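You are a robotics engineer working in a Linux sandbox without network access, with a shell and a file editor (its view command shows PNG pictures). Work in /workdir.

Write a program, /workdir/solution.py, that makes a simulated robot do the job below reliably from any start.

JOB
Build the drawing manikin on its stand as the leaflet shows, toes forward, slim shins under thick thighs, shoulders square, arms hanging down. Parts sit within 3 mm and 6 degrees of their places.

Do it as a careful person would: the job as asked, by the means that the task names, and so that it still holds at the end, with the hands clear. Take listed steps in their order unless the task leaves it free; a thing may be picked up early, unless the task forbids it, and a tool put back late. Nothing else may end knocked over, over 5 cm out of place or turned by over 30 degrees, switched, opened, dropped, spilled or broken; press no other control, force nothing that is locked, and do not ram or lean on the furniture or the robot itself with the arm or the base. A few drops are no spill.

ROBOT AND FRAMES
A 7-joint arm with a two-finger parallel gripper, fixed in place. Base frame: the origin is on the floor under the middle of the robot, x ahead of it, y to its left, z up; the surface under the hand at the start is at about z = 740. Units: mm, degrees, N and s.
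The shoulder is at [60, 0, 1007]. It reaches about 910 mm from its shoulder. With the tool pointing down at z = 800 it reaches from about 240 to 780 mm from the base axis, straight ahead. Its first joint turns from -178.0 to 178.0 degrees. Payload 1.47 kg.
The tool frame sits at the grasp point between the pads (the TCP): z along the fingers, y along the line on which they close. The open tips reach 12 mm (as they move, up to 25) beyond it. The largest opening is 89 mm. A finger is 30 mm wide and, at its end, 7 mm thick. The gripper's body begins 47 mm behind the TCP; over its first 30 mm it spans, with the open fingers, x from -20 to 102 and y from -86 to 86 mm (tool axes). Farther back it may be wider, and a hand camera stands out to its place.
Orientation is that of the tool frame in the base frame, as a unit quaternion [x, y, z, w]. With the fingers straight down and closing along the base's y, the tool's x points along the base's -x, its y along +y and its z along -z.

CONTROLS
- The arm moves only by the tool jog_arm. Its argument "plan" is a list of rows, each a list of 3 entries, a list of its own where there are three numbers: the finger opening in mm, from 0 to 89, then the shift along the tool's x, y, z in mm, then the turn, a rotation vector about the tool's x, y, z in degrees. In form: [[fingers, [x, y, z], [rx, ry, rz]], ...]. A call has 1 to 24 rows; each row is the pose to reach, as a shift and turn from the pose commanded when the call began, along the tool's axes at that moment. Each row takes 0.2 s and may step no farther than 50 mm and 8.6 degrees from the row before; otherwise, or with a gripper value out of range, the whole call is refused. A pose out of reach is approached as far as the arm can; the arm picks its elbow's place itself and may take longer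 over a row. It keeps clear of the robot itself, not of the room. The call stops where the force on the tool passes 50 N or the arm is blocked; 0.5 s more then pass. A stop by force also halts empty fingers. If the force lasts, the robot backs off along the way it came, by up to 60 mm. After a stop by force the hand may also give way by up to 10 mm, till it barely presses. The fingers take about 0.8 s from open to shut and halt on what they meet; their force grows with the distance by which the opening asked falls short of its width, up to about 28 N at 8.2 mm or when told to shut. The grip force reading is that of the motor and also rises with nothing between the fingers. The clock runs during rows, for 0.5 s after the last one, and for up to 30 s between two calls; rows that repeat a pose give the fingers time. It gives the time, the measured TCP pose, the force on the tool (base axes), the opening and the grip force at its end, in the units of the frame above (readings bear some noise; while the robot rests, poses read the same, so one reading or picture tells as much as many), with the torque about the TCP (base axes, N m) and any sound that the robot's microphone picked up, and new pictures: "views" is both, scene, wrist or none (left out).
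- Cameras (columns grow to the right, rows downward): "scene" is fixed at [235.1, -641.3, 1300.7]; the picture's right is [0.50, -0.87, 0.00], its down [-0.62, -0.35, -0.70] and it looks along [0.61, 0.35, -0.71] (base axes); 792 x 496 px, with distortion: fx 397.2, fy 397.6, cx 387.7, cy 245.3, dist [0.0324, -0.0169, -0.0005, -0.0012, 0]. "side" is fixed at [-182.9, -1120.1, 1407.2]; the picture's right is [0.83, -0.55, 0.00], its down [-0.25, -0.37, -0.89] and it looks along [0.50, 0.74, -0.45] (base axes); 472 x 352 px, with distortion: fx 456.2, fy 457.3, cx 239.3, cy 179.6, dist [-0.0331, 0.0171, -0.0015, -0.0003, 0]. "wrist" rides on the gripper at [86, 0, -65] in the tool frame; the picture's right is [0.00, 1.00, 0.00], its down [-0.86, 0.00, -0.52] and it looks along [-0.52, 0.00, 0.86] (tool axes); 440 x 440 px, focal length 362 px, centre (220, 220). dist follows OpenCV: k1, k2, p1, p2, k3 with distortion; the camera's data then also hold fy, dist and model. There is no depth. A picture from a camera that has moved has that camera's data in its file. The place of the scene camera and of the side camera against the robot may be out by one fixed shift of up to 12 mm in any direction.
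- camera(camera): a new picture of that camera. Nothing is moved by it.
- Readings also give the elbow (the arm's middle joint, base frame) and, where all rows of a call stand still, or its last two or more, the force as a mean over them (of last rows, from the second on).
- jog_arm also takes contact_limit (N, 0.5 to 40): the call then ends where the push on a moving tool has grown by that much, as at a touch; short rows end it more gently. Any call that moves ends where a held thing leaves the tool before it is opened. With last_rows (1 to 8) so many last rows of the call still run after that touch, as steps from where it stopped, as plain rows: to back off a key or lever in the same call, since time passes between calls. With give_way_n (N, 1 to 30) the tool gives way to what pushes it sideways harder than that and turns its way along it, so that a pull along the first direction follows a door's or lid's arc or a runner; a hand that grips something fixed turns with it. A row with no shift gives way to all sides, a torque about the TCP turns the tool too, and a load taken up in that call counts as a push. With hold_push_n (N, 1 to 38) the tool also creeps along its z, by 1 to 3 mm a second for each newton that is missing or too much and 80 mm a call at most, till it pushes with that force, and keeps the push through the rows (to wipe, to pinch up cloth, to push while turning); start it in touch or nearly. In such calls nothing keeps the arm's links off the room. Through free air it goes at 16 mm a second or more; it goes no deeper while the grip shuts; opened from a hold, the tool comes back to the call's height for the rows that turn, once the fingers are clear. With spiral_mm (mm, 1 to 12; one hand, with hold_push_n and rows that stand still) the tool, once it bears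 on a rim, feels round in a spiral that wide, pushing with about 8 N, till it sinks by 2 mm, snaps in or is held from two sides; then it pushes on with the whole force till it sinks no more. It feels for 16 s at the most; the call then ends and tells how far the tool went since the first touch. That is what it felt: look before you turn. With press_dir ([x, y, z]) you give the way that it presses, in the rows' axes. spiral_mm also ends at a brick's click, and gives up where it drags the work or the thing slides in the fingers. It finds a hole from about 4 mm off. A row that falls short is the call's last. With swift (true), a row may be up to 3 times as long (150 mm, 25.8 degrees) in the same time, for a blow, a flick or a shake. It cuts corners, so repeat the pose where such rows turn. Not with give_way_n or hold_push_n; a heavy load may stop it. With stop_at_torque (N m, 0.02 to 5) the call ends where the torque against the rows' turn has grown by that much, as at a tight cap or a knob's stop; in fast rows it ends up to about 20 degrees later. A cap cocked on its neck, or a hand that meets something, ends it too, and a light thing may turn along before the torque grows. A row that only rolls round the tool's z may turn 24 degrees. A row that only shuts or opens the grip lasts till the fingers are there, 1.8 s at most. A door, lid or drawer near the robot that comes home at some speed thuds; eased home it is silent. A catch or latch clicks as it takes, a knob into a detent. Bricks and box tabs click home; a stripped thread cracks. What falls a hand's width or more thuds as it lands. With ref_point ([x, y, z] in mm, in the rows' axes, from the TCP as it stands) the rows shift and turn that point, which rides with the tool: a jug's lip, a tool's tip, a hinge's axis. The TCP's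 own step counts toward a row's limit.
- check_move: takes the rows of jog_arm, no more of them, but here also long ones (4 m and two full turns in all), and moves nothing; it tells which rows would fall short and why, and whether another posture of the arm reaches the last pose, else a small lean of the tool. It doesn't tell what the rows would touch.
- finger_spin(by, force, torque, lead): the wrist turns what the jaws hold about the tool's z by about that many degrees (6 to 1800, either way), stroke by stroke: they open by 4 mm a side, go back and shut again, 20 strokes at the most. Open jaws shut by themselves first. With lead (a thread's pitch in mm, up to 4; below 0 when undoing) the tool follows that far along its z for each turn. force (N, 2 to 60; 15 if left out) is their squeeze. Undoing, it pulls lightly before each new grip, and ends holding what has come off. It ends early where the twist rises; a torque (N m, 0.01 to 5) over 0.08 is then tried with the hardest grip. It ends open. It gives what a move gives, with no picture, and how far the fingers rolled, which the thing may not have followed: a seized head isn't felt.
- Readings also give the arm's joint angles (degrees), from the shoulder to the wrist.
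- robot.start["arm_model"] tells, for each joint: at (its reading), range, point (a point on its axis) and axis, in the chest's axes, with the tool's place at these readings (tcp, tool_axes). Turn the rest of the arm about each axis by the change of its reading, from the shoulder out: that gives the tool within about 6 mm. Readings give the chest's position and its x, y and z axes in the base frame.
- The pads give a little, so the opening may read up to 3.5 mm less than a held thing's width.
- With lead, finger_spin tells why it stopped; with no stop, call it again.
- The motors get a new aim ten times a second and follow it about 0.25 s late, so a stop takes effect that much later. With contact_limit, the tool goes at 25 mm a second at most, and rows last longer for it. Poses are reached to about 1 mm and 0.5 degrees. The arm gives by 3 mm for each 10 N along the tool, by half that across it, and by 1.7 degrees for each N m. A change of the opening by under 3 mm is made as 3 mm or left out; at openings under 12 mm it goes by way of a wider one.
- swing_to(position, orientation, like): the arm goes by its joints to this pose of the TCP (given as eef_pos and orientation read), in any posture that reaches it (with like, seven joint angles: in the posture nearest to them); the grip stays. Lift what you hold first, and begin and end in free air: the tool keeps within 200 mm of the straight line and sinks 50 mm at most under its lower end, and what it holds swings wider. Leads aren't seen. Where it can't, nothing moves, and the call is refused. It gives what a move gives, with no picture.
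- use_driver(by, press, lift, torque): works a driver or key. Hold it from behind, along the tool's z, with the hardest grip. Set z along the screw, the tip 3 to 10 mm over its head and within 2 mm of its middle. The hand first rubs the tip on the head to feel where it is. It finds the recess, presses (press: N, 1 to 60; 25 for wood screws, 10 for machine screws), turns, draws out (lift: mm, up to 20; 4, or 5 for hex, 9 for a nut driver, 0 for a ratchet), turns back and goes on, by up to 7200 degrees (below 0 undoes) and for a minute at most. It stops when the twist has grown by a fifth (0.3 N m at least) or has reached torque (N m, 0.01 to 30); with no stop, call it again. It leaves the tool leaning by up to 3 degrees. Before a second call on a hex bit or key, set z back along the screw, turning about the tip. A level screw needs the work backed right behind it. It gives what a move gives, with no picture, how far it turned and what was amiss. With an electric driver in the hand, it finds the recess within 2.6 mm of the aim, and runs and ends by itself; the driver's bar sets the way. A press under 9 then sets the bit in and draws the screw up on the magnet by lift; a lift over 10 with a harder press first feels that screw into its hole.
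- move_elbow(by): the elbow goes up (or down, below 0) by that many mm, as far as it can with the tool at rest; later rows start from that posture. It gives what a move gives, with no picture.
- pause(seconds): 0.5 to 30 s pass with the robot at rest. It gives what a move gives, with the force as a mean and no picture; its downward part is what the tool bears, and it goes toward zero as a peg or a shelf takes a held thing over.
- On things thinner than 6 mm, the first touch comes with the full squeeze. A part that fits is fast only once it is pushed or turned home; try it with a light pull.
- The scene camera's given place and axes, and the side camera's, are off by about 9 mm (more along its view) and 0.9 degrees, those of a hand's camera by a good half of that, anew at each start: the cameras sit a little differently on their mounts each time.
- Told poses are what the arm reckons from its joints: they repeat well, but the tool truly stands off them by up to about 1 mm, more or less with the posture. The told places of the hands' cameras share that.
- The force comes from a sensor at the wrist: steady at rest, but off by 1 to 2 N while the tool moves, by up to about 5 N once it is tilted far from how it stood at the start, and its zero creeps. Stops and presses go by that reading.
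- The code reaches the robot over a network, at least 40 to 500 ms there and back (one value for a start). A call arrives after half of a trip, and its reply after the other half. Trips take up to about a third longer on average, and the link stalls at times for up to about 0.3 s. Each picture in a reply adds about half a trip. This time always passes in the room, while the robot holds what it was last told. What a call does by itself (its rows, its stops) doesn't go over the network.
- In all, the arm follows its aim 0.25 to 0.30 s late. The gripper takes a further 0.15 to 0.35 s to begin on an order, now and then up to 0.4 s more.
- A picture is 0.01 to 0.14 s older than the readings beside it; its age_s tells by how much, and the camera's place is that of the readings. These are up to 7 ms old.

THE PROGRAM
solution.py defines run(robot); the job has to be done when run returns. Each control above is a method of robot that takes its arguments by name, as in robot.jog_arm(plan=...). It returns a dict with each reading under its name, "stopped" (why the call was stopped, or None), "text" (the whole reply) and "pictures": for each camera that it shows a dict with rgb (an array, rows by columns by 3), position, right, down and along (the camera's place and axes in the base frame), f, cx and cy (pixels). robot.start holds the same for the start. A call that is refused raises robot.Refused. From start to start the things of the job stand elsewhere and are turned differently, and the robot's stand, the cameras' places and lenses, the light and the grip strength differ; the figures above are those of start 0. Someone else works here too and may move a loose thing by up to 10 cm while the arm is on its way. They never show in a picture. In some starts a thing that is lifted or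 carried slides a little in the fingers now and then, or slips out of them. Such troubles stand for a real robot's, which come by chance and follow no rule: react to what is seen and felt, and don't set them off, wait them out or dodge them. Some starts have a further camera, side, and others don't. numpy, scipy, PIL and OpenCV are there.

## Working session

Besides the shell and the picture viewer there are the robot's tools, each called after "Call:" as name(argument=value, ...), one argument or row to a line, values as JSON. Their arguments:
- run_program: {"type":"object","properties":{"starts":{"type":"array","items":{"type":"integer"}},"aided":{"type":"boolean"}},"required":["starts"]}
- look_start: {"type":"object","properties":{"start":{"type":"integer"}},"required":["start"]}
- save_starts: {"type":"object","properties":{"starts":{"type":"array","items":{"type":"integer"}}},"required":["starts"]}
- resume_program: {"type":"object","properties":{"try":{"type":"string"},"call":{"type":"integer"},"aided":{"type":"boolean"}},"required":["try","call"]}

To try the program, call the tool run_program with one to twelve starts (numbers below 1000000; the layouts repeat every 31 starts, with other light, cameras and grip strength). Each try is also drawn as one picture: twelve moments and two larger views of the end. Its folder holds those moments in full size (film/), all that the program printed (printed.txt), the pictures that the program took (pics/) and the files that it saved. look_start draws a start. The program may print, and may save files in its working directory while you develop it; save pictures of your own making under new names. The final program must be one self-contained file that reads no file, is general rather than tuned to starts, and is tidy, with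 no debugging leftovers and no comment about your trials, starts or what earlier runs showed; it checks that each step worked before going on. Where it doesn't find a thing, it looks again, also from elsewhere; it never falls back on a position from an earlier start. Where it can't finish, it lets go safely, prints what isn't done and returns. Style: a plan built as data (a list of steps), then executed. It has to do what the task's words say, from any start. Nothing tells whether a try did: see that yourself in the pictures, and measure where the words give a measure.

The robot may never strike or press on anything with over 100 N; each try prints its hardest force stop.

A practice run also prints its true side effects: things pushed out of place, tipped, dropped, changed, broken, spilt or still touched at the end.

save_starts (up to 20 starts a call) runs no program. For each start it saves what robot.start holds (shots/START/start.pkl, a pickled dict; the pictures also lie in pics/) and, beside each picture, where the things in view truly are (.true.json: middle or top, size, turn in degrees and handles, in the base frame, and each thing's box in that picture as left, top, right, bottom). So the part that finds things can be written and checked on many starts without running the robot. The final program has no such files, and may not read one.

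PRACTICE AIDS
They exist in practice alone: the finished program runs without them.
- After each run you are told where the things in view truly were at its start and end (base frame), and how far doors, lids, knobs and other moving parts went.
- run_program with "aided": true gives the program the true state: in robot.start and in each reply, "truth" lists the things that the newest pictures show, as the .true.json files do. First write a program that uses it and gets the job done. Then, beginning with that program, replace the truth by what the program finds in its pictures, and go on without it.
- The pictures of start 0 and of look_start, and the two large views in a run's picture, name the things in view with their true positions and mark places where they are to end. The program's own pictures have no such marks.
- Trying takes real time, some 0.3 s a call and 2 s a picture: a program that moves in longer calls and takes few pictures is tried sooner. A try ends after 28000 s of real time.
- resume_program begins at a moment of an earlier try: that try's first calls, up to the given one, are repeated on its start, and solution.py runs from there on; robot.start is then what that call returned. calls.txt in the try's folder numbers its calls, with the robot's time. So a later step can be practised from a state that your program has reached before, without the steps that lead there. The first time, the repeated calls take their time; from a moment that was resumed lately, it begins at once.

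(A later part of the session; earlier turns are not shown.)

View /workdir/runs/050_start153/film.png

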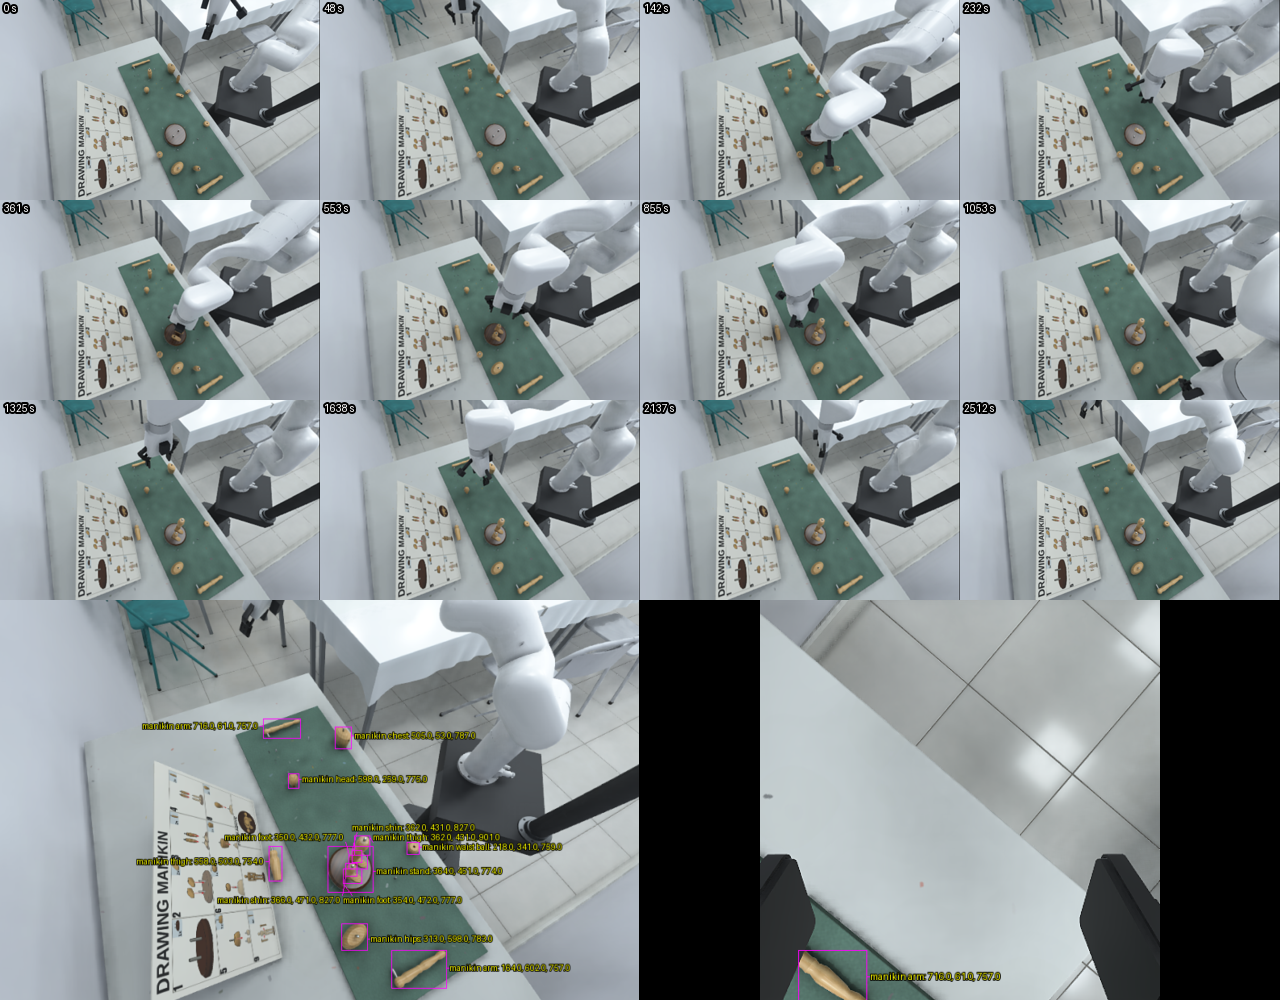

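View /workdir/runs/050_start163/film.png

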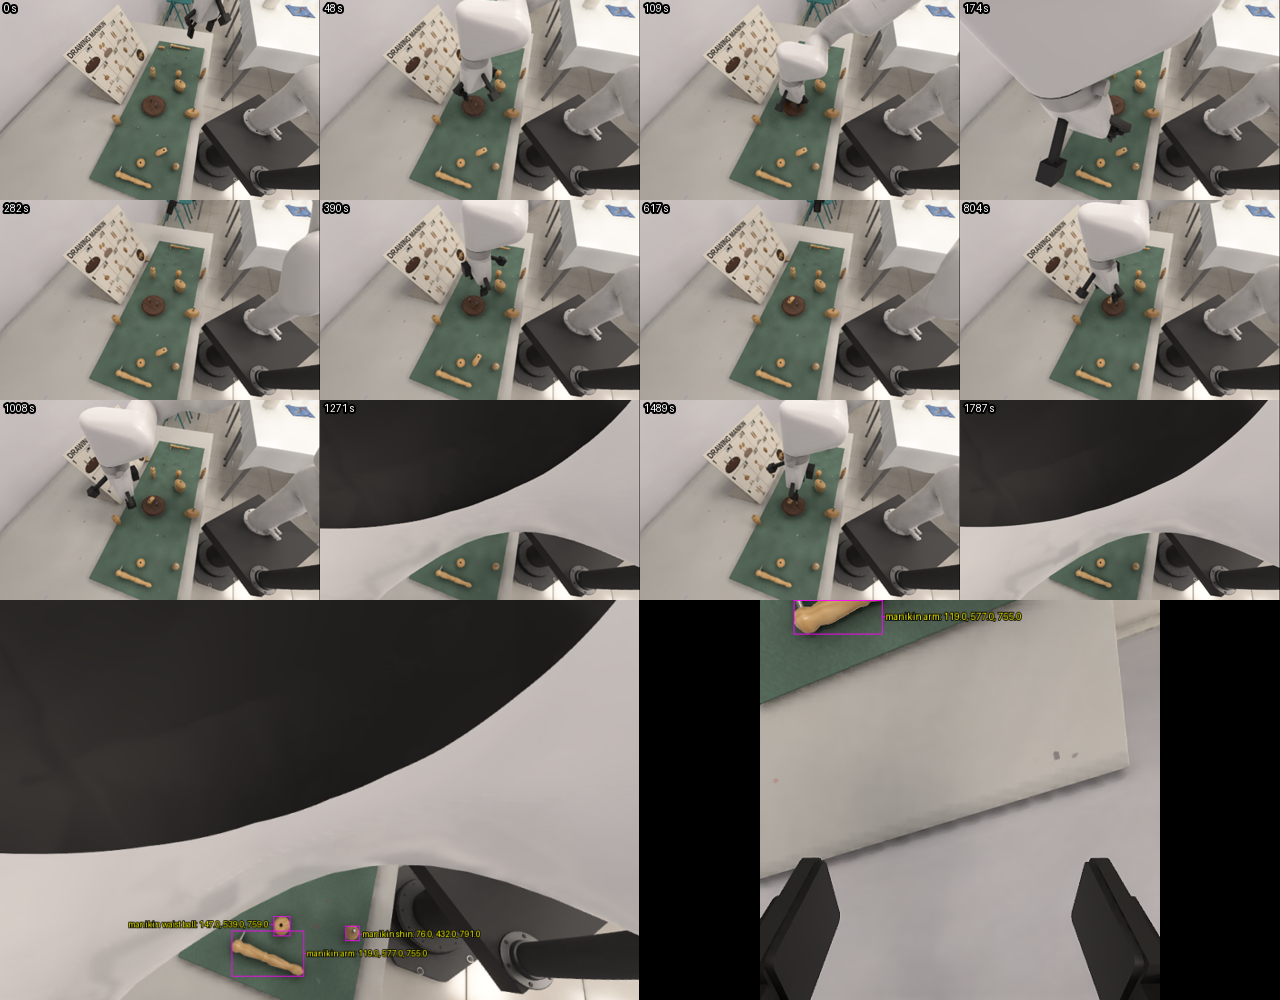

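```bash
cd /workdir/dev; cp ../solution.py final_050.py; cat src/1_shapes.py src/3_eye.py
```

```text
"""Builds the drawing manikin on its stand.

Every part is found by fitting its outline to pictures of the wrist camera, on the
board and again in the fingers. PLAN lists the leaflet's steps; run() executes them.
Units are mm, degrees and N; a pose is a 4 x 4 matrix.
"""
from collections import Counter, namedtuple
from contextlib import suppress
from functools import cache
from itertools import permutations, product

import cv2
import numpy as np
from numpy.linalg import inv, norm
from scipy.ndimage import gaussian_filter1d
from scipy.sparse.csgraph import dijkstra
from scipy.spatial import ConvexHull, KDTree
from scipy.spatial.distance import cdist
from scipy.spatial.transform import Rotation

# ------------------------------------------------------------------------------- plan

# A place is x, y, z and a turn in the figure's frame: x along the stand's pins, toes
# towards -y, z up from the board. "on" names the pins' owners, "depth" is the pins' length.
Step = namedtuple("Step", "name action part place on depth", defaults=(None, None, (), 0))

PLAN = [
    Step("free hand", "free_hand"),
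    Step("overview", "take_stock"),
    Step("stand", "set_stand"),
    Step("upright", "set_upright"),
    Step("left foot", "stack", "foot", (20, 0, 20, 0), ["stand"], 30),
    Step("right foot", "stack", "foot", (-20, 0, 20, 0), ["stand"], 30),
    Step("left shin", "stack", "shin", (20, 0, 36, 0), ["stand"], 14),
    Step("right shin", "stack", "shin", (-20, 0, 36, 0), ["stand"], 14),
    Step("left thigh", "stack", "thigh", (20, 0, 106, 0), ["left shin"], 14),
    Step("right thigh", "stack", "thigh", (-20, 0, 106, 0), ["right shin"], 14),
    Step("hips", "stack", "hips", (0, 0, 184, 0), ["left thigh", "right thigh"], 14),
    Step("waist ball", "stack", "waist ball", (0, 0, 218, 0), ["hips"], 34),
    Step("chest", "stack", "chest", (0, 0, 238, 0), ["hips"], 14),
    Step("head", "stack", "head", (0, 0, 300, 0), ["chest"], 14),
    Step("left arm", "hang", "arm", (40.7, 0, 158.3, 0), ["chest"], 17),
    Step("right arm", "hang", "arm", (-40.7, 0, 158.3, 180), ["chest"], 17),
    Step("last look", "inspect"),
]
TRIES = 8   # how often a step may fail before the job is given up

TABLE_Z = 740.0
BOARD_SIZE = np.array([880.0, 320.0])
BOARD_THICKNESS = 9.0
STAND_TOP = 20.0
WALL = 630.0    # a wall stands at least this far left of the board's middle
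MAST = np.array([-105.0, 175.0, TABLE_Z])   # the foot of the post on the robot's pedestal
CLEAR = 100.0   # no loose part is taller; the hand travels above this height


class Trouble(Exception):
    """A step did not work out; it may be tried again."""


# --------------------------------------------------------------------------- geometry

X, Y, Z = np.eye(3)
RANDOM = np.random.default_rng(0)


def unit(v):
    return v / norm(v, axis=-1, keepdims=True)


def shift(*offset):
    offset = np.asarray(offset[0] if len(offset) == 1 else offset, float)
    pose = np.tile(np.eye(4), offset.shape[:-1] + (1, 1))
    pose[..., :3, 3] = offset
    return pose


def turn(vector):
    vector = np.asarray(vector, float)
    pose = np.tile(np.eye(4), vector.shape[:-1] + (1, 1))
    pose[..., :3, :3] = Rotation.from_rotvec(vector, degrees=True).as_matrix()
    return pose


def motion(change):
    return shift(change[:3]) @ turn(change[3:])


def turn_vector(pose):
    return Rotation.from_matrix(pose[..., :3, :3]).as_rotvec(degrees=True)


def turn_between(a, b):
    """The shortest turn that takes direction a to direction b."""
    axis = np.cross(a, b)
    if norm(axis) < 1e-9:
        return turn(X * (0 if a @ b > 0 else 180))
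    return turn(unit(axis) * np.degrees(np.arctan2(norm(axis), a @ b)))


def angle(a, b):
    return np.degrees(np.arccos(np.clip((unit(a) * unit(b)).sum(-1), -1, 1)))


def heading(v):
    return np.degrees(np.arctan2(v[..., 1], v[..., 0]))


def wrap(degrees, period=360):
    return (degrees + period / 2) % period - period / 2


def origin(pose):
    return pose[..., :3, 3]


def axis(pose, index):
    return pose[..., :3, index]


def carry(pose, points):
    if np.ndim(points) == 1:
        return pose[..., :3, :3] @ points + origin(pose)
    return points @ np.swapaxes(pose[..., :3, :3], -1, -2) + pose[..., None, :3, 3]


def about(frame, change):
    """A change given in the axes of a frame, as a change in the base frame."""
    return frame @ change @ inv(frame)


def level(pose):
    """The pose turned upright about its origin."""
    return about(shift(origin(pose)), turn_between(axis(pose, 2), Z)) @ pose


def placed(step):
    """The pose that the step's part is to have in the figure's frame."""
    return shift(step.place[:3]) @ turn(Z * step.place[3])


def shifts(direction, distances):
    return shift(np.outer(distances, direction))


def turns(direction, degrees):
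    return turn(np.outer(degrees, direction))


def plane(frame, half_size, spacing):
    """A grid of points in the frame's x-y plane."""
    x, y = (np.arange(-half, half + 1, spacing) for half in half_size)
    return carry(frame, np.stack(np.meshgrid(x, y, 0, indexing="ij"), -1)[:, :, 0])


def nearest(points, point):
    return points[norm(points - point, axis=1).argmin()]


def thinned(points, spacing):
    return points[np.unique(np.round(points / spacing), axis=0, return_index=True)[1]]


# ------------------------------------------------------------------------------ parts

WOOD, WALNUT, STEEL, HOLE = range(4)
CIRCLE = np.array([(np.cos(a), np.sin(a), 0) for a in np.arange(32) * np.pi / 16])

# A grip: the point to hold, the closing directions (degrees from the part's x), the
# width there, how far the finger tips should pass the point, a cost, how far the fingers
# may be pitched about their closing line, and how far aside from the point they may be.
Grip = namedtuple("Grip", "point directions width bite cost pitches asides",
                  defaults=(0, range(-105, 106, 15), (0, 9, -9)))
ALL_ROUND = tuple(range(0, 360, 15))


def lathe(profile, depth=1.0, material=WOOD, place=np.eye(4)):
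    """Convex slices of a turned body; the profile lists heights and radii."""
    rings = [carry(place, CIRCLE * (r, r * depth, 0) + z * Z) for z, r in profile]
    return [(np.vstack(pair), material) for pair in zip(rings, rings[1:])]


def pin(root, tip, place=np.eye(4)):
    return lathe([(root, 2.95), (tip - 1.8, 2.95), (tip, 1.85)], 1, STEEL, place)


def skin(points):
    """Points spread over the surface of a convex piece."""
    triangles = points[ConvexHull(points).simplices]
    areas = norm(np.cross(*(triangles[:, 1:] - triangles[:, :1]).transpose(1, 0, 2)), axis=1)
    chosen = RANDOM.choice(triangles, int(areas.sum() / 12), p=areas / areas.sum())
    return (chosen * RANDOM.dirichlet((1, 1, 1), len(chosen))[..., None]).sum(1)


def hole(centre, outward):
    return [(carry(shift(centre) @ turn_between(Z, outward), CIRCLE * 3.05), outward)]


class Shape:
    """A part as convex pieces in its own frame, z up from its foot.

    rests: roughly the directions that can point up while it lies or stands on a flat top.
    symmetry: the turns about its z that leave it the same.
    tipped: more directions that may point up as it is let go, so that it tips into a rest.
    """

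    def __init__(self, name, pieces, grips, rests, symmetry=ALL_ROUND, holes=(), tipped=()):
        self.name, self.pieces, self.grips, self.holes = name, pieces, grips, holes
        self.symmetry, self.round, self.tipped = symmetry, symmetry == ALL_ROUND, np.array(tipped)
        self.points = np.vstack([points for points, _ in pieces])
        solids = [points for points, material in pieces if material in (WOOD, WALNUT)]
        volumes = [ConvexHull(points).volume for points in solids]
        self.volume = sum(volumes)
        self.centre = np.average([p.mean(0) for p in solids], axis=0, weights=volumes)
        self.cloud = thinned(np.vstack([self.points] + [skin(points) for points, _ in pieces]), 4)
        self.box = np.array([[self.points.min(0), self.points.max(0)]])
        spread = RANDOM.uniform(*self.box[0], (1500, 3))
        faces = [ConvexHull(points).equations for points in solids]
        inside = np.any([(spread @ f[:, :3].T + f[:, 3]).max(1) < 0 for f in faces], axis=0)
        self.core = spread[inside][:120]
        steel = [points for points, material in pieces if material == STEEL]
        self.tips = np.array([points[len(CIRCLE):].mean(0) for points in steel[1::2]])
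        faces = -ConvexHull(self.points).equations[:, :3]
        self.rests = [faces[np.argmax(faces @ rest)] for rest in rests]

    def resting(self, up, yaw, x, y, floor):
        """The pose in which the part rests with its centre over x, y."""
        pose = turn(Z * yaw) @ turn_between(up, Z)
        centre = pose[:3, :3] @ self.centre
        return shift(x - centre[0], y - centre[1], floor - (self.points @ up).min()) @ pose


FOOT = np.array([(6.5, 11.4, 0), (9.3, 4.7, 0), (10.1, -23.5, 0), (5.4, -35.2, 0),
                 (6.6, 11.9, 11.6), (9.1, 7.2, 13.8), (9.4, -10.2, 12.6), (10.5, -23.7, 8.3),
                 (4.9, -35, 4.2), (6.3, 8.1, 16), (6.8, 5.8, 16), (7.7, -7.5, 16)])
SHOULDER = np.array([31.4, 0, 47.0])    # the hole in the chest
ARM_PIN = np.array([-27.0, 0, 126.55])  # the tip of an arm's pin
ELBOW = np.array([0, 0, 73.0])          # where the fingers fit between arm and waist

SHAPES = {shape.name: shape for shape in [
    Shape("stand",
          lathe([(0, 52.6), (3.4, 57.7), (12.2, 58.1), (20, 52.2)], material=WALNUT)
          + pin(20, 50, shift(20, 0, 0)) + pin(20, 50, shift(-20, 0, 0)),
          [Grip((0, 0, 38), (0, 180), 46, 13)], [Z], symmetry=(0, 180)),
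    Shape("foot", [(np.vstack([FOOT, FOOT * (-1, 1, 1)]), WOOD)],
          [Grip((0, 9, 6), (0, 180), 19.7, 3, pitches=range(-30, 31, 15), asides=[0]),
           Grip((0, 0, 6), (0, 180), 20.4, 3, cost=35, asides=[0]),
           Grip((0, -10, 7), (0, 180), 21, 4, cost=60, pitches=range(-180, 180, 15)),
           Grip((0, -11.5, 3), (90, 270), 47, 4, cost=70)],
          [Z, X, -X, -Y, (0, 0.4, -1)], symmetry=(0,),
          holes=hole((0, 0, 16), Z) + hole((0, 0, 0), -Z),
          tipped=[(0.6, 0, 0.8), (-0.6, 0, 0.8), (0, 0.8, 0.6), (0, -0.6, 0.8)]),
    Shape("shin",
          lathe([(0, 6.85), (3.4, 7.95), (44.6, 10.95), (49.3, 10.45), (57.3, 7.85), (62.8, 9.7),
                 (66.9, 9.1), (70, 6.9)]) + pin(70, 84),
          [Grip((0, 0, 46), ALL_ROUND, 22, 10)], [Z, (1, 0, 0.07)]),
    Shape("thigh",
          lathe([(0, 8.85), (3.55, 10), (49.9, 14.2), (54.1, 13.65), (61.9, 10.1), (68.7, 12.4),
                 (74.2, 11.6), (78, 8.9)]) + pin(78, 92),
          [Grip((0, 0, 51), ALL_ROUND, 28.5, 10)], [Z, (1, 0, 0.09)]),
    Shape("hips",
          lathe([(0, 30.6), (2.3, 33.8), (4, 35.1), (19.4, 32.7), (34, 23.4)], 0.586) + pin(34, 68),
          [Grip((0, 0, 9), (90, 270), 40, 6), Grip((0, 0, 19), (90, 270), 39, 5, cost=30),
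           Grip((0, 0, 8), (0, 180), 69, 5, cost=40)],
          [Z, (0, 1, -0.1)], symmetry=(0, 180)),
    Shape("waist ball", lathe([(0, 10.7), (4.9, 15.35), (14.6, 15.5), (20, 11.2)]),
          [Grip((0, 0, 10), ALL_ROUND, 31, 7)], [Z, X],
          holes=hole((0, 0, 20), Z) + hole((0, 0, 0), -Z)),
    Shape("chest",
          lathe([(0, 19.6), (2.4, 22.5), (10, 25.3), (35.6, 31.6), (40.7, 31.8), (53.7, 31.45),
                 (62, 20.4)], 0.648) + pin(62, 76),
          [Grip((0, 0, 44), (90, 270), 40.5, 16), Grip((0, 0, 44), (0, 180), 63, 12, cost=40)],
          [Z, (0, 1, 0.16)], symmetry=(0, 180),
          holes=hole(SHOULDER, X) + hole(SHOULDER * (-1, 1, 1), -X)),
    Shape("head",
          lathe([(0, 8), (9.8, 7.6), (15.9, 11.9), (31.6, 15.85), (36.7, 15.9), (44.9, 13.85),
                 (47.6, 12.1), (53, 5.3)]),
          [Grip((0, 0, 34), ALL_ROUND, 32, 10)], [Z, (1, 0, 0.25)]),
    Shape("arm",
          lathe([(0, 2.2), (6, 6.75), (15.4, 7.25), (24, 5.2), (55.1, 8.35), (59.3, 8.15),
                 (67.8, 6.2), (72.9, 7.5), (78.2, 6.6), (107.5, 9.45), (117.8, 7.65),
                 (125.1, 10.2), (128, 10.2), (132.9, 8.65), (136.5, 3.1)])
          + pin(9.5, -ARM_PIN[0], shift(0, 0, ARM_PIN[2]) @ turn(-90 * Y)),
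          [Grip(ELBOW, (15, 165), 16.5, 5, 0, range(60, 121, 15), [0]),
           Grip(ELBOW, (0, 180), 16.5, 5, 20, range(60, 121, 15), [0]),
           Grip(ELBOW, [90], 16.5, 6, 50, range(30, 91, 15), [0]),
           Grip(ELBOW, [270], 16.5, 6, 50, range(-90, -29, 15), [0]),
           Grip((0, 0, 12), range(165, 376, 15), 14.3, 5, 70, range(60, 121, 15))]
          + [Grip((0, 0, z), range(150, 391, 15), width, 5, 50, range(45, 136, 15))
             for z, width in ((45, 16.5), (73, 16.5), (100, 18.7))],
          [(0, 1, 0.03), (0, -1, 0.03)], symmetry=(0,),
          tipped=[(-0.5, 0.866, 0.03), (-0.5, -0.866, 0.03), (0, 0.3, -0.954), (0, -0.3, -0.954)]),
]}


class Thing:
    """A part and its pose; home is its pose in the figure's frame once it is mounted."""

    def __init__(self, shape, pose):
        self.shape, self.pose, self.home = shape, pose, None
        self.match = self.marks = self.support = self.missed = 0

    def point(self, local):
        return carry(self.pose, local)

    def centre(self):
        return self.point(self.shape.centre)

    def is_arm(self):
        return self.shape.name == "arm"

    def up(self):
        """The direction in the part's own frame that points up."""
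        return self.pose[2, :3]


# ----------------------------------------------------------------------------- vision

# Things that move together in a fit, and how far (mm, degrees) they may be off along and
# about the axes of the frame.
Guess = namedtuple("Guess", "things frame spread")
Outline = namedtuple("Outline", "places pixels normals materials")

WIDE, NEAR, FINE = (16, 12, 8, 5, 3, 2, 2), (8, 5, 3, 2, 2), (3, 2, 2)  # edge searches, px
STANDING = (8, 8, 1e-3, 1e-3, 1e-3, 3)      # the spread of the stand on the board


def chroma(rgb):
    """Red and blue against green, on a log scale that light and shade leave alone."""
    logs = np.log(np.maximum(rgb, 0) + 4)
    return logs[..., ::2] - logs[..., 1:2]


def sample(image, pixels, outside=0.0, method=cv2.INTER_LINEAR):
    if not pixels.size:
        return np.zeros(pixels.shape[:-1] + image.shape[2:])
    return cv2.remap(image, pixels.astype(np.float32), None, method, borderValue=(outside,) * 3)


def grown(mask, pixels):
    size = (2 * pixels + 1,) * 2
    return cv2.dilate(mask.astype(np.uint8), cv2.getStructuringElement(cv2.MORPH_ELLIPSE, size)) > 0


class View:
    """A picture and its camera. blocked marks the pixels that the hand covers."""

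    def __init__(self, picture):
        self.rgb = picture["rgb"].astype(np.float32)
        self.told = shift(picture["position"])
        axes = np.transpose([picture["right"], picture["down"], picture["along"]])
        self.told[:3, :3] = Rotation.from_matrix(axes).as_matrix()
        self.camera, self.focal = self.told, picture["f"]
< truncated lines 355-512 >
...    default=-3 * tints[..., 2])
        before = np.max([inside[:, start:start - 20] for start in (0, 3, 6, 9)], axis=0)
        drop = np.where(kinds == STEEL, reach <= 5, before - inside[:, 19:-1])
        sharpness = norm(gaussian_filter1d(tints, 1.5, axis=1, order=1), axis=2)[:, 14:-6]
        nearness = np.exp(-0.5 * (offsets[14:-6] / reach) ** 2)
        best = (sharpness * np.clip(drop, 0, 0.5) * nearness).argmax(1)
        found = (drop[rows, best] > 0.35) & (sharpness[rows, best] > 0.018)
        window = colours[rows[:, None], best[:, None] + np.arange(8, 21)]
        inner, outer = window[:, 1:3].mean(1), window[:, -3:-1].mean(1)
        step, shade = inner - outer, unit(outer + 1)
        weight = step - 0.8 * (step * shade).sum(1, keepdims=True) * shade
        share = ((window - outer[:, None]) * weight[:, None]).sum(2)
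        share /= (step * weight).sum(1, keepdims=True) + 1e-6
        return np.where(found, offsets[best + 14] - 2.25 + share[:, 2:-2].sum(1) / 2, np.nan)

    def _outlines(self, view, things, others):
        """The things' outlines where no other wood meets them; others counts that wood."""
        things = [thing for thing in things if view.shows(thing.centre(), -100)]
        masks = [view.silhouette(thing) for thing in things]
        for thing, own in zip(things, masks):
            outline = view.outline(thing, grown(others + sum(masks) > own, 4))
            if len(outline.pixels):
                yield thing, outline

    def _others(self, view, things):
        skipped = list(things) + ([self.hand.load.thing] if self.hand.load else [])
        return sum((view.silhouette(thing) for thing in self.room.things if thing not in skipped),
                   np.zeros(view.blocked.shape, np.uint8))

    def fit(self, views, guesses, reaches=NEAR, shake=0.35, calibrate=False):
        """Moves the guessed things so that their outlines meet the edges in the views.

        Each view may be off by shake, and its edges may lie a little inside or outside.
        Sets each thing's match (the share of its outline found), marks (from -1 to 1, how
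        well its pins and holes show), missed (how many points were not found) and support
        (the points found less those missed).
        """
        things = list({id(thing): thing for guess in guesses for thing in guess.things}.values())
        others = [self._others(view, things) for view in views]
        spread = np.hstack([np.array([5, 5, 5, 1, 1, 1]) if calibrate else np.full(6, 1e-4)]
                           + [guess.spread for guess in guesses]
                           + [(shake, shake, shake, 0.3)] * len(views))
        total, first_view = np.zeros(len(spread)), 6 + 6 * len(guesses)
        for reach in reaches:
            square, pull = np.diag(spread ** -2.0), -total / spread ** 2
            tally = {thing: np.zeros((2, 2)) for thing in things}
            for number, view in enumerate(views):
                own = slice(first_view + 4 * number, first_view + 4 * number + 4)
                view.camera = shift(total[own][:3]) @ view.told @ self.error
                for thing, outline in self._outlines(view, things, others[number]):
                    miss = self._edges(view, outline, reach) - total[own][3]
                    is_mark, is_found = outline.materials > WALNUT, np.abs(miss) < 1.3
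                    np.add.at(tally[thing], (1 * is_mark, 1 * is_found), 1)
                    rates = np.zeros((len(miss), len(spread)))
                    rates[:, :6] = -view.rates(outline, view.camera)
                    rates[:, own] = 1
                    rates[:, own][:, :3] = -view.rates(outline, np.eye(4))[:, :3]
                    for index, guess in enumerate(guesses, 1):
                        if thing in guess.things:
                            rates[:, 6 * index:6 * index + 6] = view.rates(outline, guess.frame)
                    weights = np.nan_to_num(1 / (1 + (miss / (0.3 * reach)) ** 2))
                    square += rates.T * weights @ rates
                    pull += rates.T * weights @ np.nan_to_num(miss)
            change = np.linalg.solve(square, pull)
            total += change
            self.error = self.error @ motion(change[:6])
            for index, guess in enumerate(guesses, 1):
                for thing in guess.things:
                    thing.pose = about(guess.frame, motion(change[6 * index:][:6])) @ thing.pose
        for view in views:
            view.camera = view.told @ self.error
        for thing, (body, marks) in tally.items():
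            thing.match = body[1] / max(body.sum(), 20)
            thing.marks = (marks[1] - marks[0]) / (marks.sum() + 10)
            thing.missed, thing.support = body[0] + marks[0], (body + marks) @ (-1, 1)

    def search(self, views, things, frame, changes):
        """Makes that one of the changes, given in the frame, with which the outlines show most.

        Where the views hardly tell, the smaller turn wins.
        """
        poses = [thing.pose for thing in things]
        others = [self._others(view, things) for view in views]

        def contrast(change):
            total = -min(0.03 * norm(turn_vector(change)), 1.5)
            for thing, pose in zip(things, poses):
                thing.pose = about(frame, change) @ pose
            for view, wood in zip(views, others):
                for _, outline in self._outlines(view, things, wood):
                    inner, outer = view.across(outline, (-2, 2)).transpose(1, 0, 2)
                    steps = norm(inner - outer, axis=1) / norm(inner + outer + 30, axis=1)
                    total += (np.minimum(steps, 0.25) - 0.06)[outline.materials != WALNUT].sum()
            return total

        contrast(max(changes, key=contrast))

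    def filled(self, views, thing):
        """The share of the thing's body that the views show as wood; NaN if they hardly show it."""
        points = carry(thing.pose, thing.shape.core)
        seen = np.array([view.read(self.mask(view, WOOD), points[None]) for view in views])
        return np.nanmean(seen) if np.isfinite(seen).sum() > 30 else np.nan

    def stray_wood(self, view, point, radius):
        """Whether wood that belongs to no known thing shows on the floor round the point."""
        known = grown(self._others(view, []) + view.paint([self.room.leaflet])
                      + view.silhouette(self.room.stand, [WALNUT]), 9)
        stray = ~grown(~self.mask(view, WOOD) | known, 2)
        return np.nansum(view.read(stray, plane(shift(point), (radius, radius), 3))) > 12

    # Finding things

    def find_board(self, views, centre, half_size, spacing, yaws):
        """The board's pose: where a rectangle of its size covers the most green, if any."""
        votes = 0
        for view in views:
            light = view.rgb.sum(2)
            white = np.median(view.chroma[light >= np.quantile(light, 0.9)], 0)
            red, blue = (view.chroma - white).T
            green = ((red < -0.11) & (blue < 0.03)).T & (light > 60)
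            votes += np.nan_to_num(view.read(green * 1.5 - 0.5, plane(centre, half_size, spacing)))
        options = []
        for yaw in yaws:
            points = plane(centre @ turn(Z * yaw), half_size, spacing)
            cells = (carry(inv(centre), points)[..., 1::-1] + half_size[::-1]) / spacing
            size = tuple(int(side // spacing) // 2 * 2 + 1 for side in BOARD_SIZE[::-1])
            cover = cv2.boxFilter(sample(votes, cells), -1, size, borderType=cv2.BORDER_CONSTANT)
            options.append((cover.max(), yaw, points.reshape(-1, 3)[cover.argmax()]))
        cover, yaw, point = max(options, key=lambda option: option[0])
        if cover < 0.2:
            return None
        board = shift(point) @ turn(Z * (heading(axis(centre, 0)) + yaw))
        return board @ turn(Z * (0 if axis(board, 1) @ point > 0 else 180))

    def _solid(self, views, material, points, share):
        """Which of the points that share of the views show in the material; wood hides walnut."""
        masks = [np.where(self.mask(view, WOOD) & (material == WALNUT), np.nan,
                          grown(self.mask(view, material), 1)) for view in views]
        seen = np.array([view.read(mask, points) for view, mask in zip(views, masks)])
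        count = np.isfinite(seen).sum(0)
        return (count >= 2) & (np.nansum(seen, 0) > share * count)

    def _patches(self, points, solid, known, gap, least):
        """The connected patches of solid points away from known things, the largest first."""
        if known:
            clouds = KDTree(np.vstack([carry(thing.pose, thing.shape.cloud) for thing in known]))
            solid[solid] = clouds.query(points[solid])[0] > gap
        _, labels, sizes, _ = cv2.connectedComponentsWithStats(np.uint8(solid))
        sizes = sizes[:, cv2.CC_STAT_AREA]
        return [points[labels == n] for n in 1 + np.argsort(-sizes[1:]) if sizes[n] >= least]

    def footprints(self, views, material, known=(), margin=150):
        """The patches just over the floor that the views agree to show in the material."""
        points = plane(self.room.board, BOARD_SIZE / 2 + margin, 2.5)
        points[..., 2] = 10 + (self.room.floor(points) if material == WOOD else points[..., 2])
        share = 0.75 if material == WOOD else 0.55
        solid = np.any([self._solid(views, material, points + up * Z, share) for up in (-3, 4)], 0)
        return self._patches(points, ~grown(~solid, 1), known, 10, 4)

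    def find_studs(self, views):
        """The tops of the small steel studs that stand on the board."""
        points = plane(self.room.board, BOARD_SIZE / 2 - 20, 1.5)
        solid = np.all([self._solid(views, STEEL, points + up * Z, 0.55) for up in (5, 9)], 0)
        patches = self._patches(points, solid, self.room.things, 4, 3)
        tops = [patch.mean(0) + CIRCLE[::4] * 3.5 + 11 * Z for patch in patches if len(patch) < 60]
        return np.reshape(tops, (-1, 3))

    def _nearest(self, views, point):
        views = [view for view in views if view.shows(point, 10)] or views
        return sorted(views, key=lambda view: norm(origin(view.camera) - point))[:6]

    def identify(self, views, point, shapes):
        """The loose part, resting in one of its ways, that looks most like what is at the point."""
        views = self._nearest(views, point)
        masks = [self.mask(view, WOOD) for view in views]
        options = [list(self._placings(views, masks, point, shape)) for shape in shapes]
        things = []
        for placings in sorted(options, key=lambda placings: -max(p[0] for p in placings))[:5]:
            for _, thing in placings:
                self.fit(views, [self.freedom(thing, len(views))])
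                things.append(thing)
            if max(map(self.credit, things)) > 0.88:
                break
        thing = max(things, key=self.credit)
        self.fit_loose(views, thing, FINE)
        return thing

    def identify_askew(self, views, point, shapes):
        """The part that, turned any way, looks most like the unknown wood near the point."""
        views = self._nearest(views, point)
        grid = plane(shift(point), (75, 75), 3).reshape(-1, 1, 3) + np.outer(range(-75, 76, 3), Z)
        wood = grid[self._solid(views, WOOD, grid, 0.85) & (grid[..., 2] > self.room.floor(grid))]
        wood = wood[KDTree(self.room.obstacles()).query(wood)[0] > 6]
        if len(wood) < 50:
            return None
        tree, things = KDTree(wood), []
        thickest = wood[tree.query_ball_point(wood, 15, return_length=True).argmax()]
        middles = thinned(wood[norm(wood - thickest, axis=1) < 30], 7)
        turned = turn(Rotation.random(400, RANDOM).as_rotvec(degrees=True))
        for shape in shapes:
            poses = shift(middles) @ turned[:, None] @ shift(-shape.centre)
            gaps = np.minimum(tree.query(carry(poses, shape.core[:30]))[0], 9).mean(2)
            for number in np.argsort(gaps.min(1))[:40]:
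                things.append(Thing(shape, poses[number, gaps[number].argmin()]))
                for reaches in (WIDE, NEAR):
                    frame = shift(things[-1].centre())
                    self.fit(views, [Guess(things[-1:], frame, (8, 8, 8, 20, 20, 20))], reaches)
        return max(things, key=lambda thing: thing.support)

    def fit_loose(self, views, thing, reaches=NEAR):
        """Fits a loose thing. An arm may have rolled by any angle, which only its pin shows."""
        self.fit(views, [self.freedom(thing, len(views))], reaches)
        if thing.is_arm():
            self.search(views, [thing], thing.pose, turns(Z, np.arange(0, 360, 7.5)))
            self.fit(views, [self.freedom(thing, len(views))], FINE)

    def _placings(self, views, masks, point, shape):
        """For each of the shape's rests, where it is best covered by wood, and a score."""
        nudges = plane(np.eye(4), (6, 6), 3).reshape(-1, 1, 3)
        floor = self.room.floor(point)
        for up in shape.rests:
            yaws = (0,) if shape.round and up[2] > 0.9 else range(0, 360, 9)
            poses = np.array([shape.resting(up, yaw, *point[:2], floor) for yaw in yaws])
            cores = carry(poses, shape.core)
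            low = np.abs(cores[0, :, 2] - floor - 8) < 7
            moves = (point - cores[:, low].mean(1))[:, None, None] * (1, 1, 0) + nudges
            points = (cores[:, None] + moves).reshape(-1, len(shape.core), 3)
            seen = np.array([view.read(mask, points) for view, mask in zip(views, masks)])
            shares = np.nansum(seen, (0, 2)) / np.maximum(np.isfinite(seen).sum((0, 2)), 1)
            shares = shares.reshape(moves.shape[:2])
            best = shares.max(1).argmax()
            for yaw in {best, (best + len(yaws) // 2) % len(yaws)}:
                pose = shift(moves[yaw, shares[yaw].argmax(), 0]) @ poses[yaw]
                yield shape.volume ** 0.5 * (5 * shares[yaw].max() - 4), Thing(shape, pose)

    def credit(self, thing):
        """A loose thing's match, less if it floats or lies in an unusual way."""
        points = carry(thing.pose, thing.shape.points)
        gap = (points[:, 2] - self.room.floor(points)).min()
        unusual = thing.up()[2] < 0.8 and not thing.is_arm()
        return thing.match + 0.1 * thing.marks - 0.03 * max(abs(gap) - 2, 0) - 0.12 * unusual

    def freedom(self, thing, views):
        """How a loose thing may be off. On the board's edge it may lean, if enough views tell."""
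        if thing is self.room.stand:
            return Guess([thing], thing.pose, STANDING)
        points = carry(thing.pose, thing.shape.points)
        beyond = self.room.beyond_board(points[points[:, 2] < points[:, 2].min() + 12])
        lean = 0.1 if thing.up()[2] > 0.999 else 2
        if views > 1 and beyond.max() > -4 and beyond.min() < 4:
            return Guess([thing], shift(thing.centre()), (8, 8, 4, 10, 10, 20))
        return Guess([thing], shift(thing.centre()), (8, 8, lean / 4, lean, lean, 20))
```

```bash
cd /workdir/dev; sed -n 1,200p src/3_eye.py | sed -n 30,200p
```

```text
class View:
    """A picture and its camera. blocked marks the pixels that the hand covers."""

    def __init__(self, picture):
        self.rgb = picture["rgb"].astype(np.float32)
        self.told = shift(picture["position"])
        axes = np.transpose([picture["right"], picture["down"], picture["along"]])
        self.told[:3, :3] = Rotation.from_matrix(axes).as_matrix()
        self.camera, self.focal = self.told, picture["f"]
        self.middle = np.array([picture["cx"], picture["cy"]]) - 0.5
        self.bend = picture.get("dist", (0, 0))[:2]
        self.chroma = chroma(cv2.blur(self.rgb, (3, 3)))
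        self.blocked = np.zeros(self.rgb.shape[:2], bool)

    def project(self, points):
        local = carry(inv(self.camera), points)
        flat = local[..., :2] / np.maximum(local[..., 2:], 5)
        square = np.minimum((flat ** 2).sum(-1, keepdims=True), 2)
        stretch = 1 + self.bend[0] * square + self.bend[1] * square ** 2
        return flat * stretch * self.focal + self.middle

    def read(self, mask, points):
        """The mask's values at the points; NaN where they are out of sight."""
        values = np.where(self.blocked, np.nan, mask).astype(np.float32)
        return sample(values, self.project(points), np.nan, cv2.INTER_NEAREST)

    def paint(self, pieces):
        mask = np.zeros(self.blocked.shape, np.uint8)
        for points in pieces:
            points = points[carry(inv(self.camera), points)[:, 2] > 5]
            if len(points):
                hull = cv2.convexHull(np.int32(self.project(points) * 16))
                cv2.fillConvexPoly(mask, hull, 1, shift=4)
        return mask

    def silhouette(self, thing, materials=(WOOD, STEEL)):
        if not self.shows(thing.centre(), -250):
            return np.zeros(self.blocked.shape, np.uint8)
        return self.paint(carry(thing.pose, points)
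                          for points, material in thing.shape.pieces if material in materials)

    def shows(self, point, margin=0):
        return (np.abs(self.project(point) - self.middle) < self.middle - margin).all()

    def outline(self, thing, covered):
        """Points along the thing's outline, but for those near the covered pixels."""
        eye = carry(inv(thing.pose), origin(self.camera))
        holes = [(points, HOLE) for points, outward in thing.shape.holes
                 if unit(eye - points[0]) @ outward > 0.25]
        parts, fences = [], []
        for points, material in thing.shape.pieces + holes:
            in_front = material == HOLE or (
                material == STEEL and (points[32] - points[0]) @ (eye - points[0]) > 0)
            points = carry(thing.pose, points)
            if carry(inv(self.camera), points)[:, 2].min() < 20:
                continue
            pixels = self.project(points)
            ring = cv2.convexHull(pixels.astype(np.float32), returnPoints=False)[:, 0]
            ring = np.append(ring, ring[0])
            sides = np.diff(pixels[ring], axis=0)
            normals = unit(sides[:, ::-1] * (1, -1) + 1e-9)
            ends = np.append(0, np.cumsum(norm(sides, axis=1)))
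            steps = np.interp(np.arange(0.3, ends[-1], 3), ends, np.arange(len(ends)))
            side, share = steps.astype(int), steps[:, None] % 1
            places = points[ring[side]] * (1 - share) + points[ring[side + 1]] * share
            labels = np.tile([material, len(parts), in_front], (len(side), 1))
            parts.append(np.hstack([places, normals[side], labels]))
            fences.append((normals, (normals * pixels[ring[:-1]]).sum(1), material))
        table = np.vstack(parts + [np.empty((0, 8))])
        places, outward, (materials, numbers, in_front) = table[:, :3], table[:, 3:5], table.T[5:]
        pixels = self.project(places)
        keep = sample(np.float32(covered | self.blocked), pixels[None], 1)[0] == 0
        keep &= (np.abs(pixels - self.middle) < self.middle - 6).all(1)
        for number, (normals, limits, material) in enumerate(fences):
            asked = keep & (numbers != number) & ((in_front == 0) | (materials == material))
            gaps = [((pixels[asked] + out * outward[asked]) @ normals.T - limits).max(1)
                    for out in (0.02, 2.5)]
            keep[asked] = np.min(gaps, axis=0) > np.where(materials[asked] < material, 2, 0)
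        return Outline(places[keep], pixels[keep], outward[keep], materials[keep])

    def across(self, outline, offsets):
        """The colours at these distances outside the outline."""
        pixels = outline.pixels[:, None] + outline.normals[:, None] * np.array(offsets)[:, None]
        return sample(self.rgb, pixels, method=cv2.INTER_CUBIC)

    def rates(self, outline, frame):
        """How far the outline moves outwards for each mm and degree that the frame moves."""
        local = carry(inv(self.camera), outline.places)
        inward = -(outline.normals * local[:, :2]).sum(1) / local[:, 2]
        push = np.column_stack([outline.normals, inward]) * self.focal / local[:, 2:]
        push = push @ self.camera[:3, :3].T
        twist = np.radians(np.cross(outline.places - origin(frame), push))
        return np.hstack([push @ frame[:3, :3], twist @ frame[:3, :3]])


class Eye:
    """Finds things in the wrist camera's pictures and refines their poses."""

    def __init__(self, hand, start):
        self.hand, self.room = hand, hand.room
        self.told_mount = inv(hand.pose) @ View(start["pictures"]["wrist"]).told
        self.error = np.eye(4)      # how the camera truly sits against its told place
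        self.white, self.vividness = np.zeros(2), 1.0

    def mount(self):
        return self.told_mount @ self.error

    def view(self, picture):
        """A view from the hand as it stands, whose readings are truer than the picture's."""
        view = View(picture)
        view.told, view.width = self.hand.pose @ self.told_mount, self.hand.width
        self.adjust(view)
        return view

    def adjust(self, view):
        """Puts the view's camera where it truly sits, and masks the fingers."""
        view.camera, tool = view.told @ self.error, view.told @ inv(self.told_mount)
        fingers = [corners([box]) * (1.15, side, 1)
                   for box in gripper_boxes(view.width)[:3] for side in (1, -1)]
        view.blocked = grown(view.paint(carry(tool, finger) for finger in fingers), 5)

    # Colours

    def learn_colours(self, views):
        """Takes the table as white and the board's green as the measure of vividness."""
        points = plane(self.room.board, BOARD_SIZE / 2 + 70, 10)
        beyond = self.room.beyond_board(points)
        seen = np.array([[view.read(view.chroma[..., i], points) for i in (0, 1)]
                         for view in views])
        self.white = np.nanmedian(seen[:, :, beyond > 35], axis=(0, 2))
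        green = np.nanmedian(seen[:, :, beyond < -30], axis=(0, 2)) - self.white
        self.vividness = np.clip(-green[0] / 0.23, 0.6, 1.6)

    def likeness(self, colours, material):
        """From 0 to 1, how much the colours (as chroma) are those of the material.

        Wood that mirrors the gripper loses its yellow, and counts half.
        """
        red, blue = np.moveaxis((colours - self.white) / self.vividness, -1, 0)
        if material == WOOD:
            return (np.clip((red + 0.05) / 0.13, 0, 1) * np.clip((0.01 - blue) / 0.32, 0.5, 1)
                    * np.clip((0.18 - blue - 1.3 * red) / 0.14, 0, 1))
        if material == STEEL:
            return np.clip((red + 0.2) / 0.12, 0, 1) * np.clip((0.14 - red) / 0.1, 0, 1)
        return np.clip((red + 0.15) / 0.3, 0, 1)

    def mask(self, view, material):
        least = {WOOD: 0.68, WALNUT: 0.9, STEEL: 0.5}[material]
        alike = self.likeness(view.chroma, material) > least
        if material == WOOD:
            return alike
        return alike & ~grown(self.mask(view, WOOD), 4 if material == STEEL else 1)

    # Fitting outlines

    def _edges(self, view, outline, reach):
        """How far outside the outline the picture's edge lies; NaN where there is none.

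        An edge is the sharpest change of colour that has the material just inside it.
        """
        offsets = np.arange(-reach - 7, reach + 3.1, 0.5)
        colours, rows = view.across(outline, offsets), np.arange(len(outline.pixels))
        tints = np.dstack([chroma(colours), 0.4 * np.log(np.maximum(colours.sum(2), 0) + 30)])
        kinds = outline.materials[:, None]
        inside = np.select([kinds == WOOD, kinds == WALNUT],
                           [self.likeness(tints[..., :2], kind) for kind in (WOOD, WALNUT)],
                           default=-3 * tints[..., 2])
        before = np.max([inside[:, start:start - 20] for start in (0, 3, 6, 9)], axis=0)
        drop = np.where(kinds == STEEL, reach <= 5, before - inside[:, 19:-1])
        sharpness = norm(gaussian_filter1d(tints, 1.5, axis=1, order=1), axis=2)[:, 14:-6]
```

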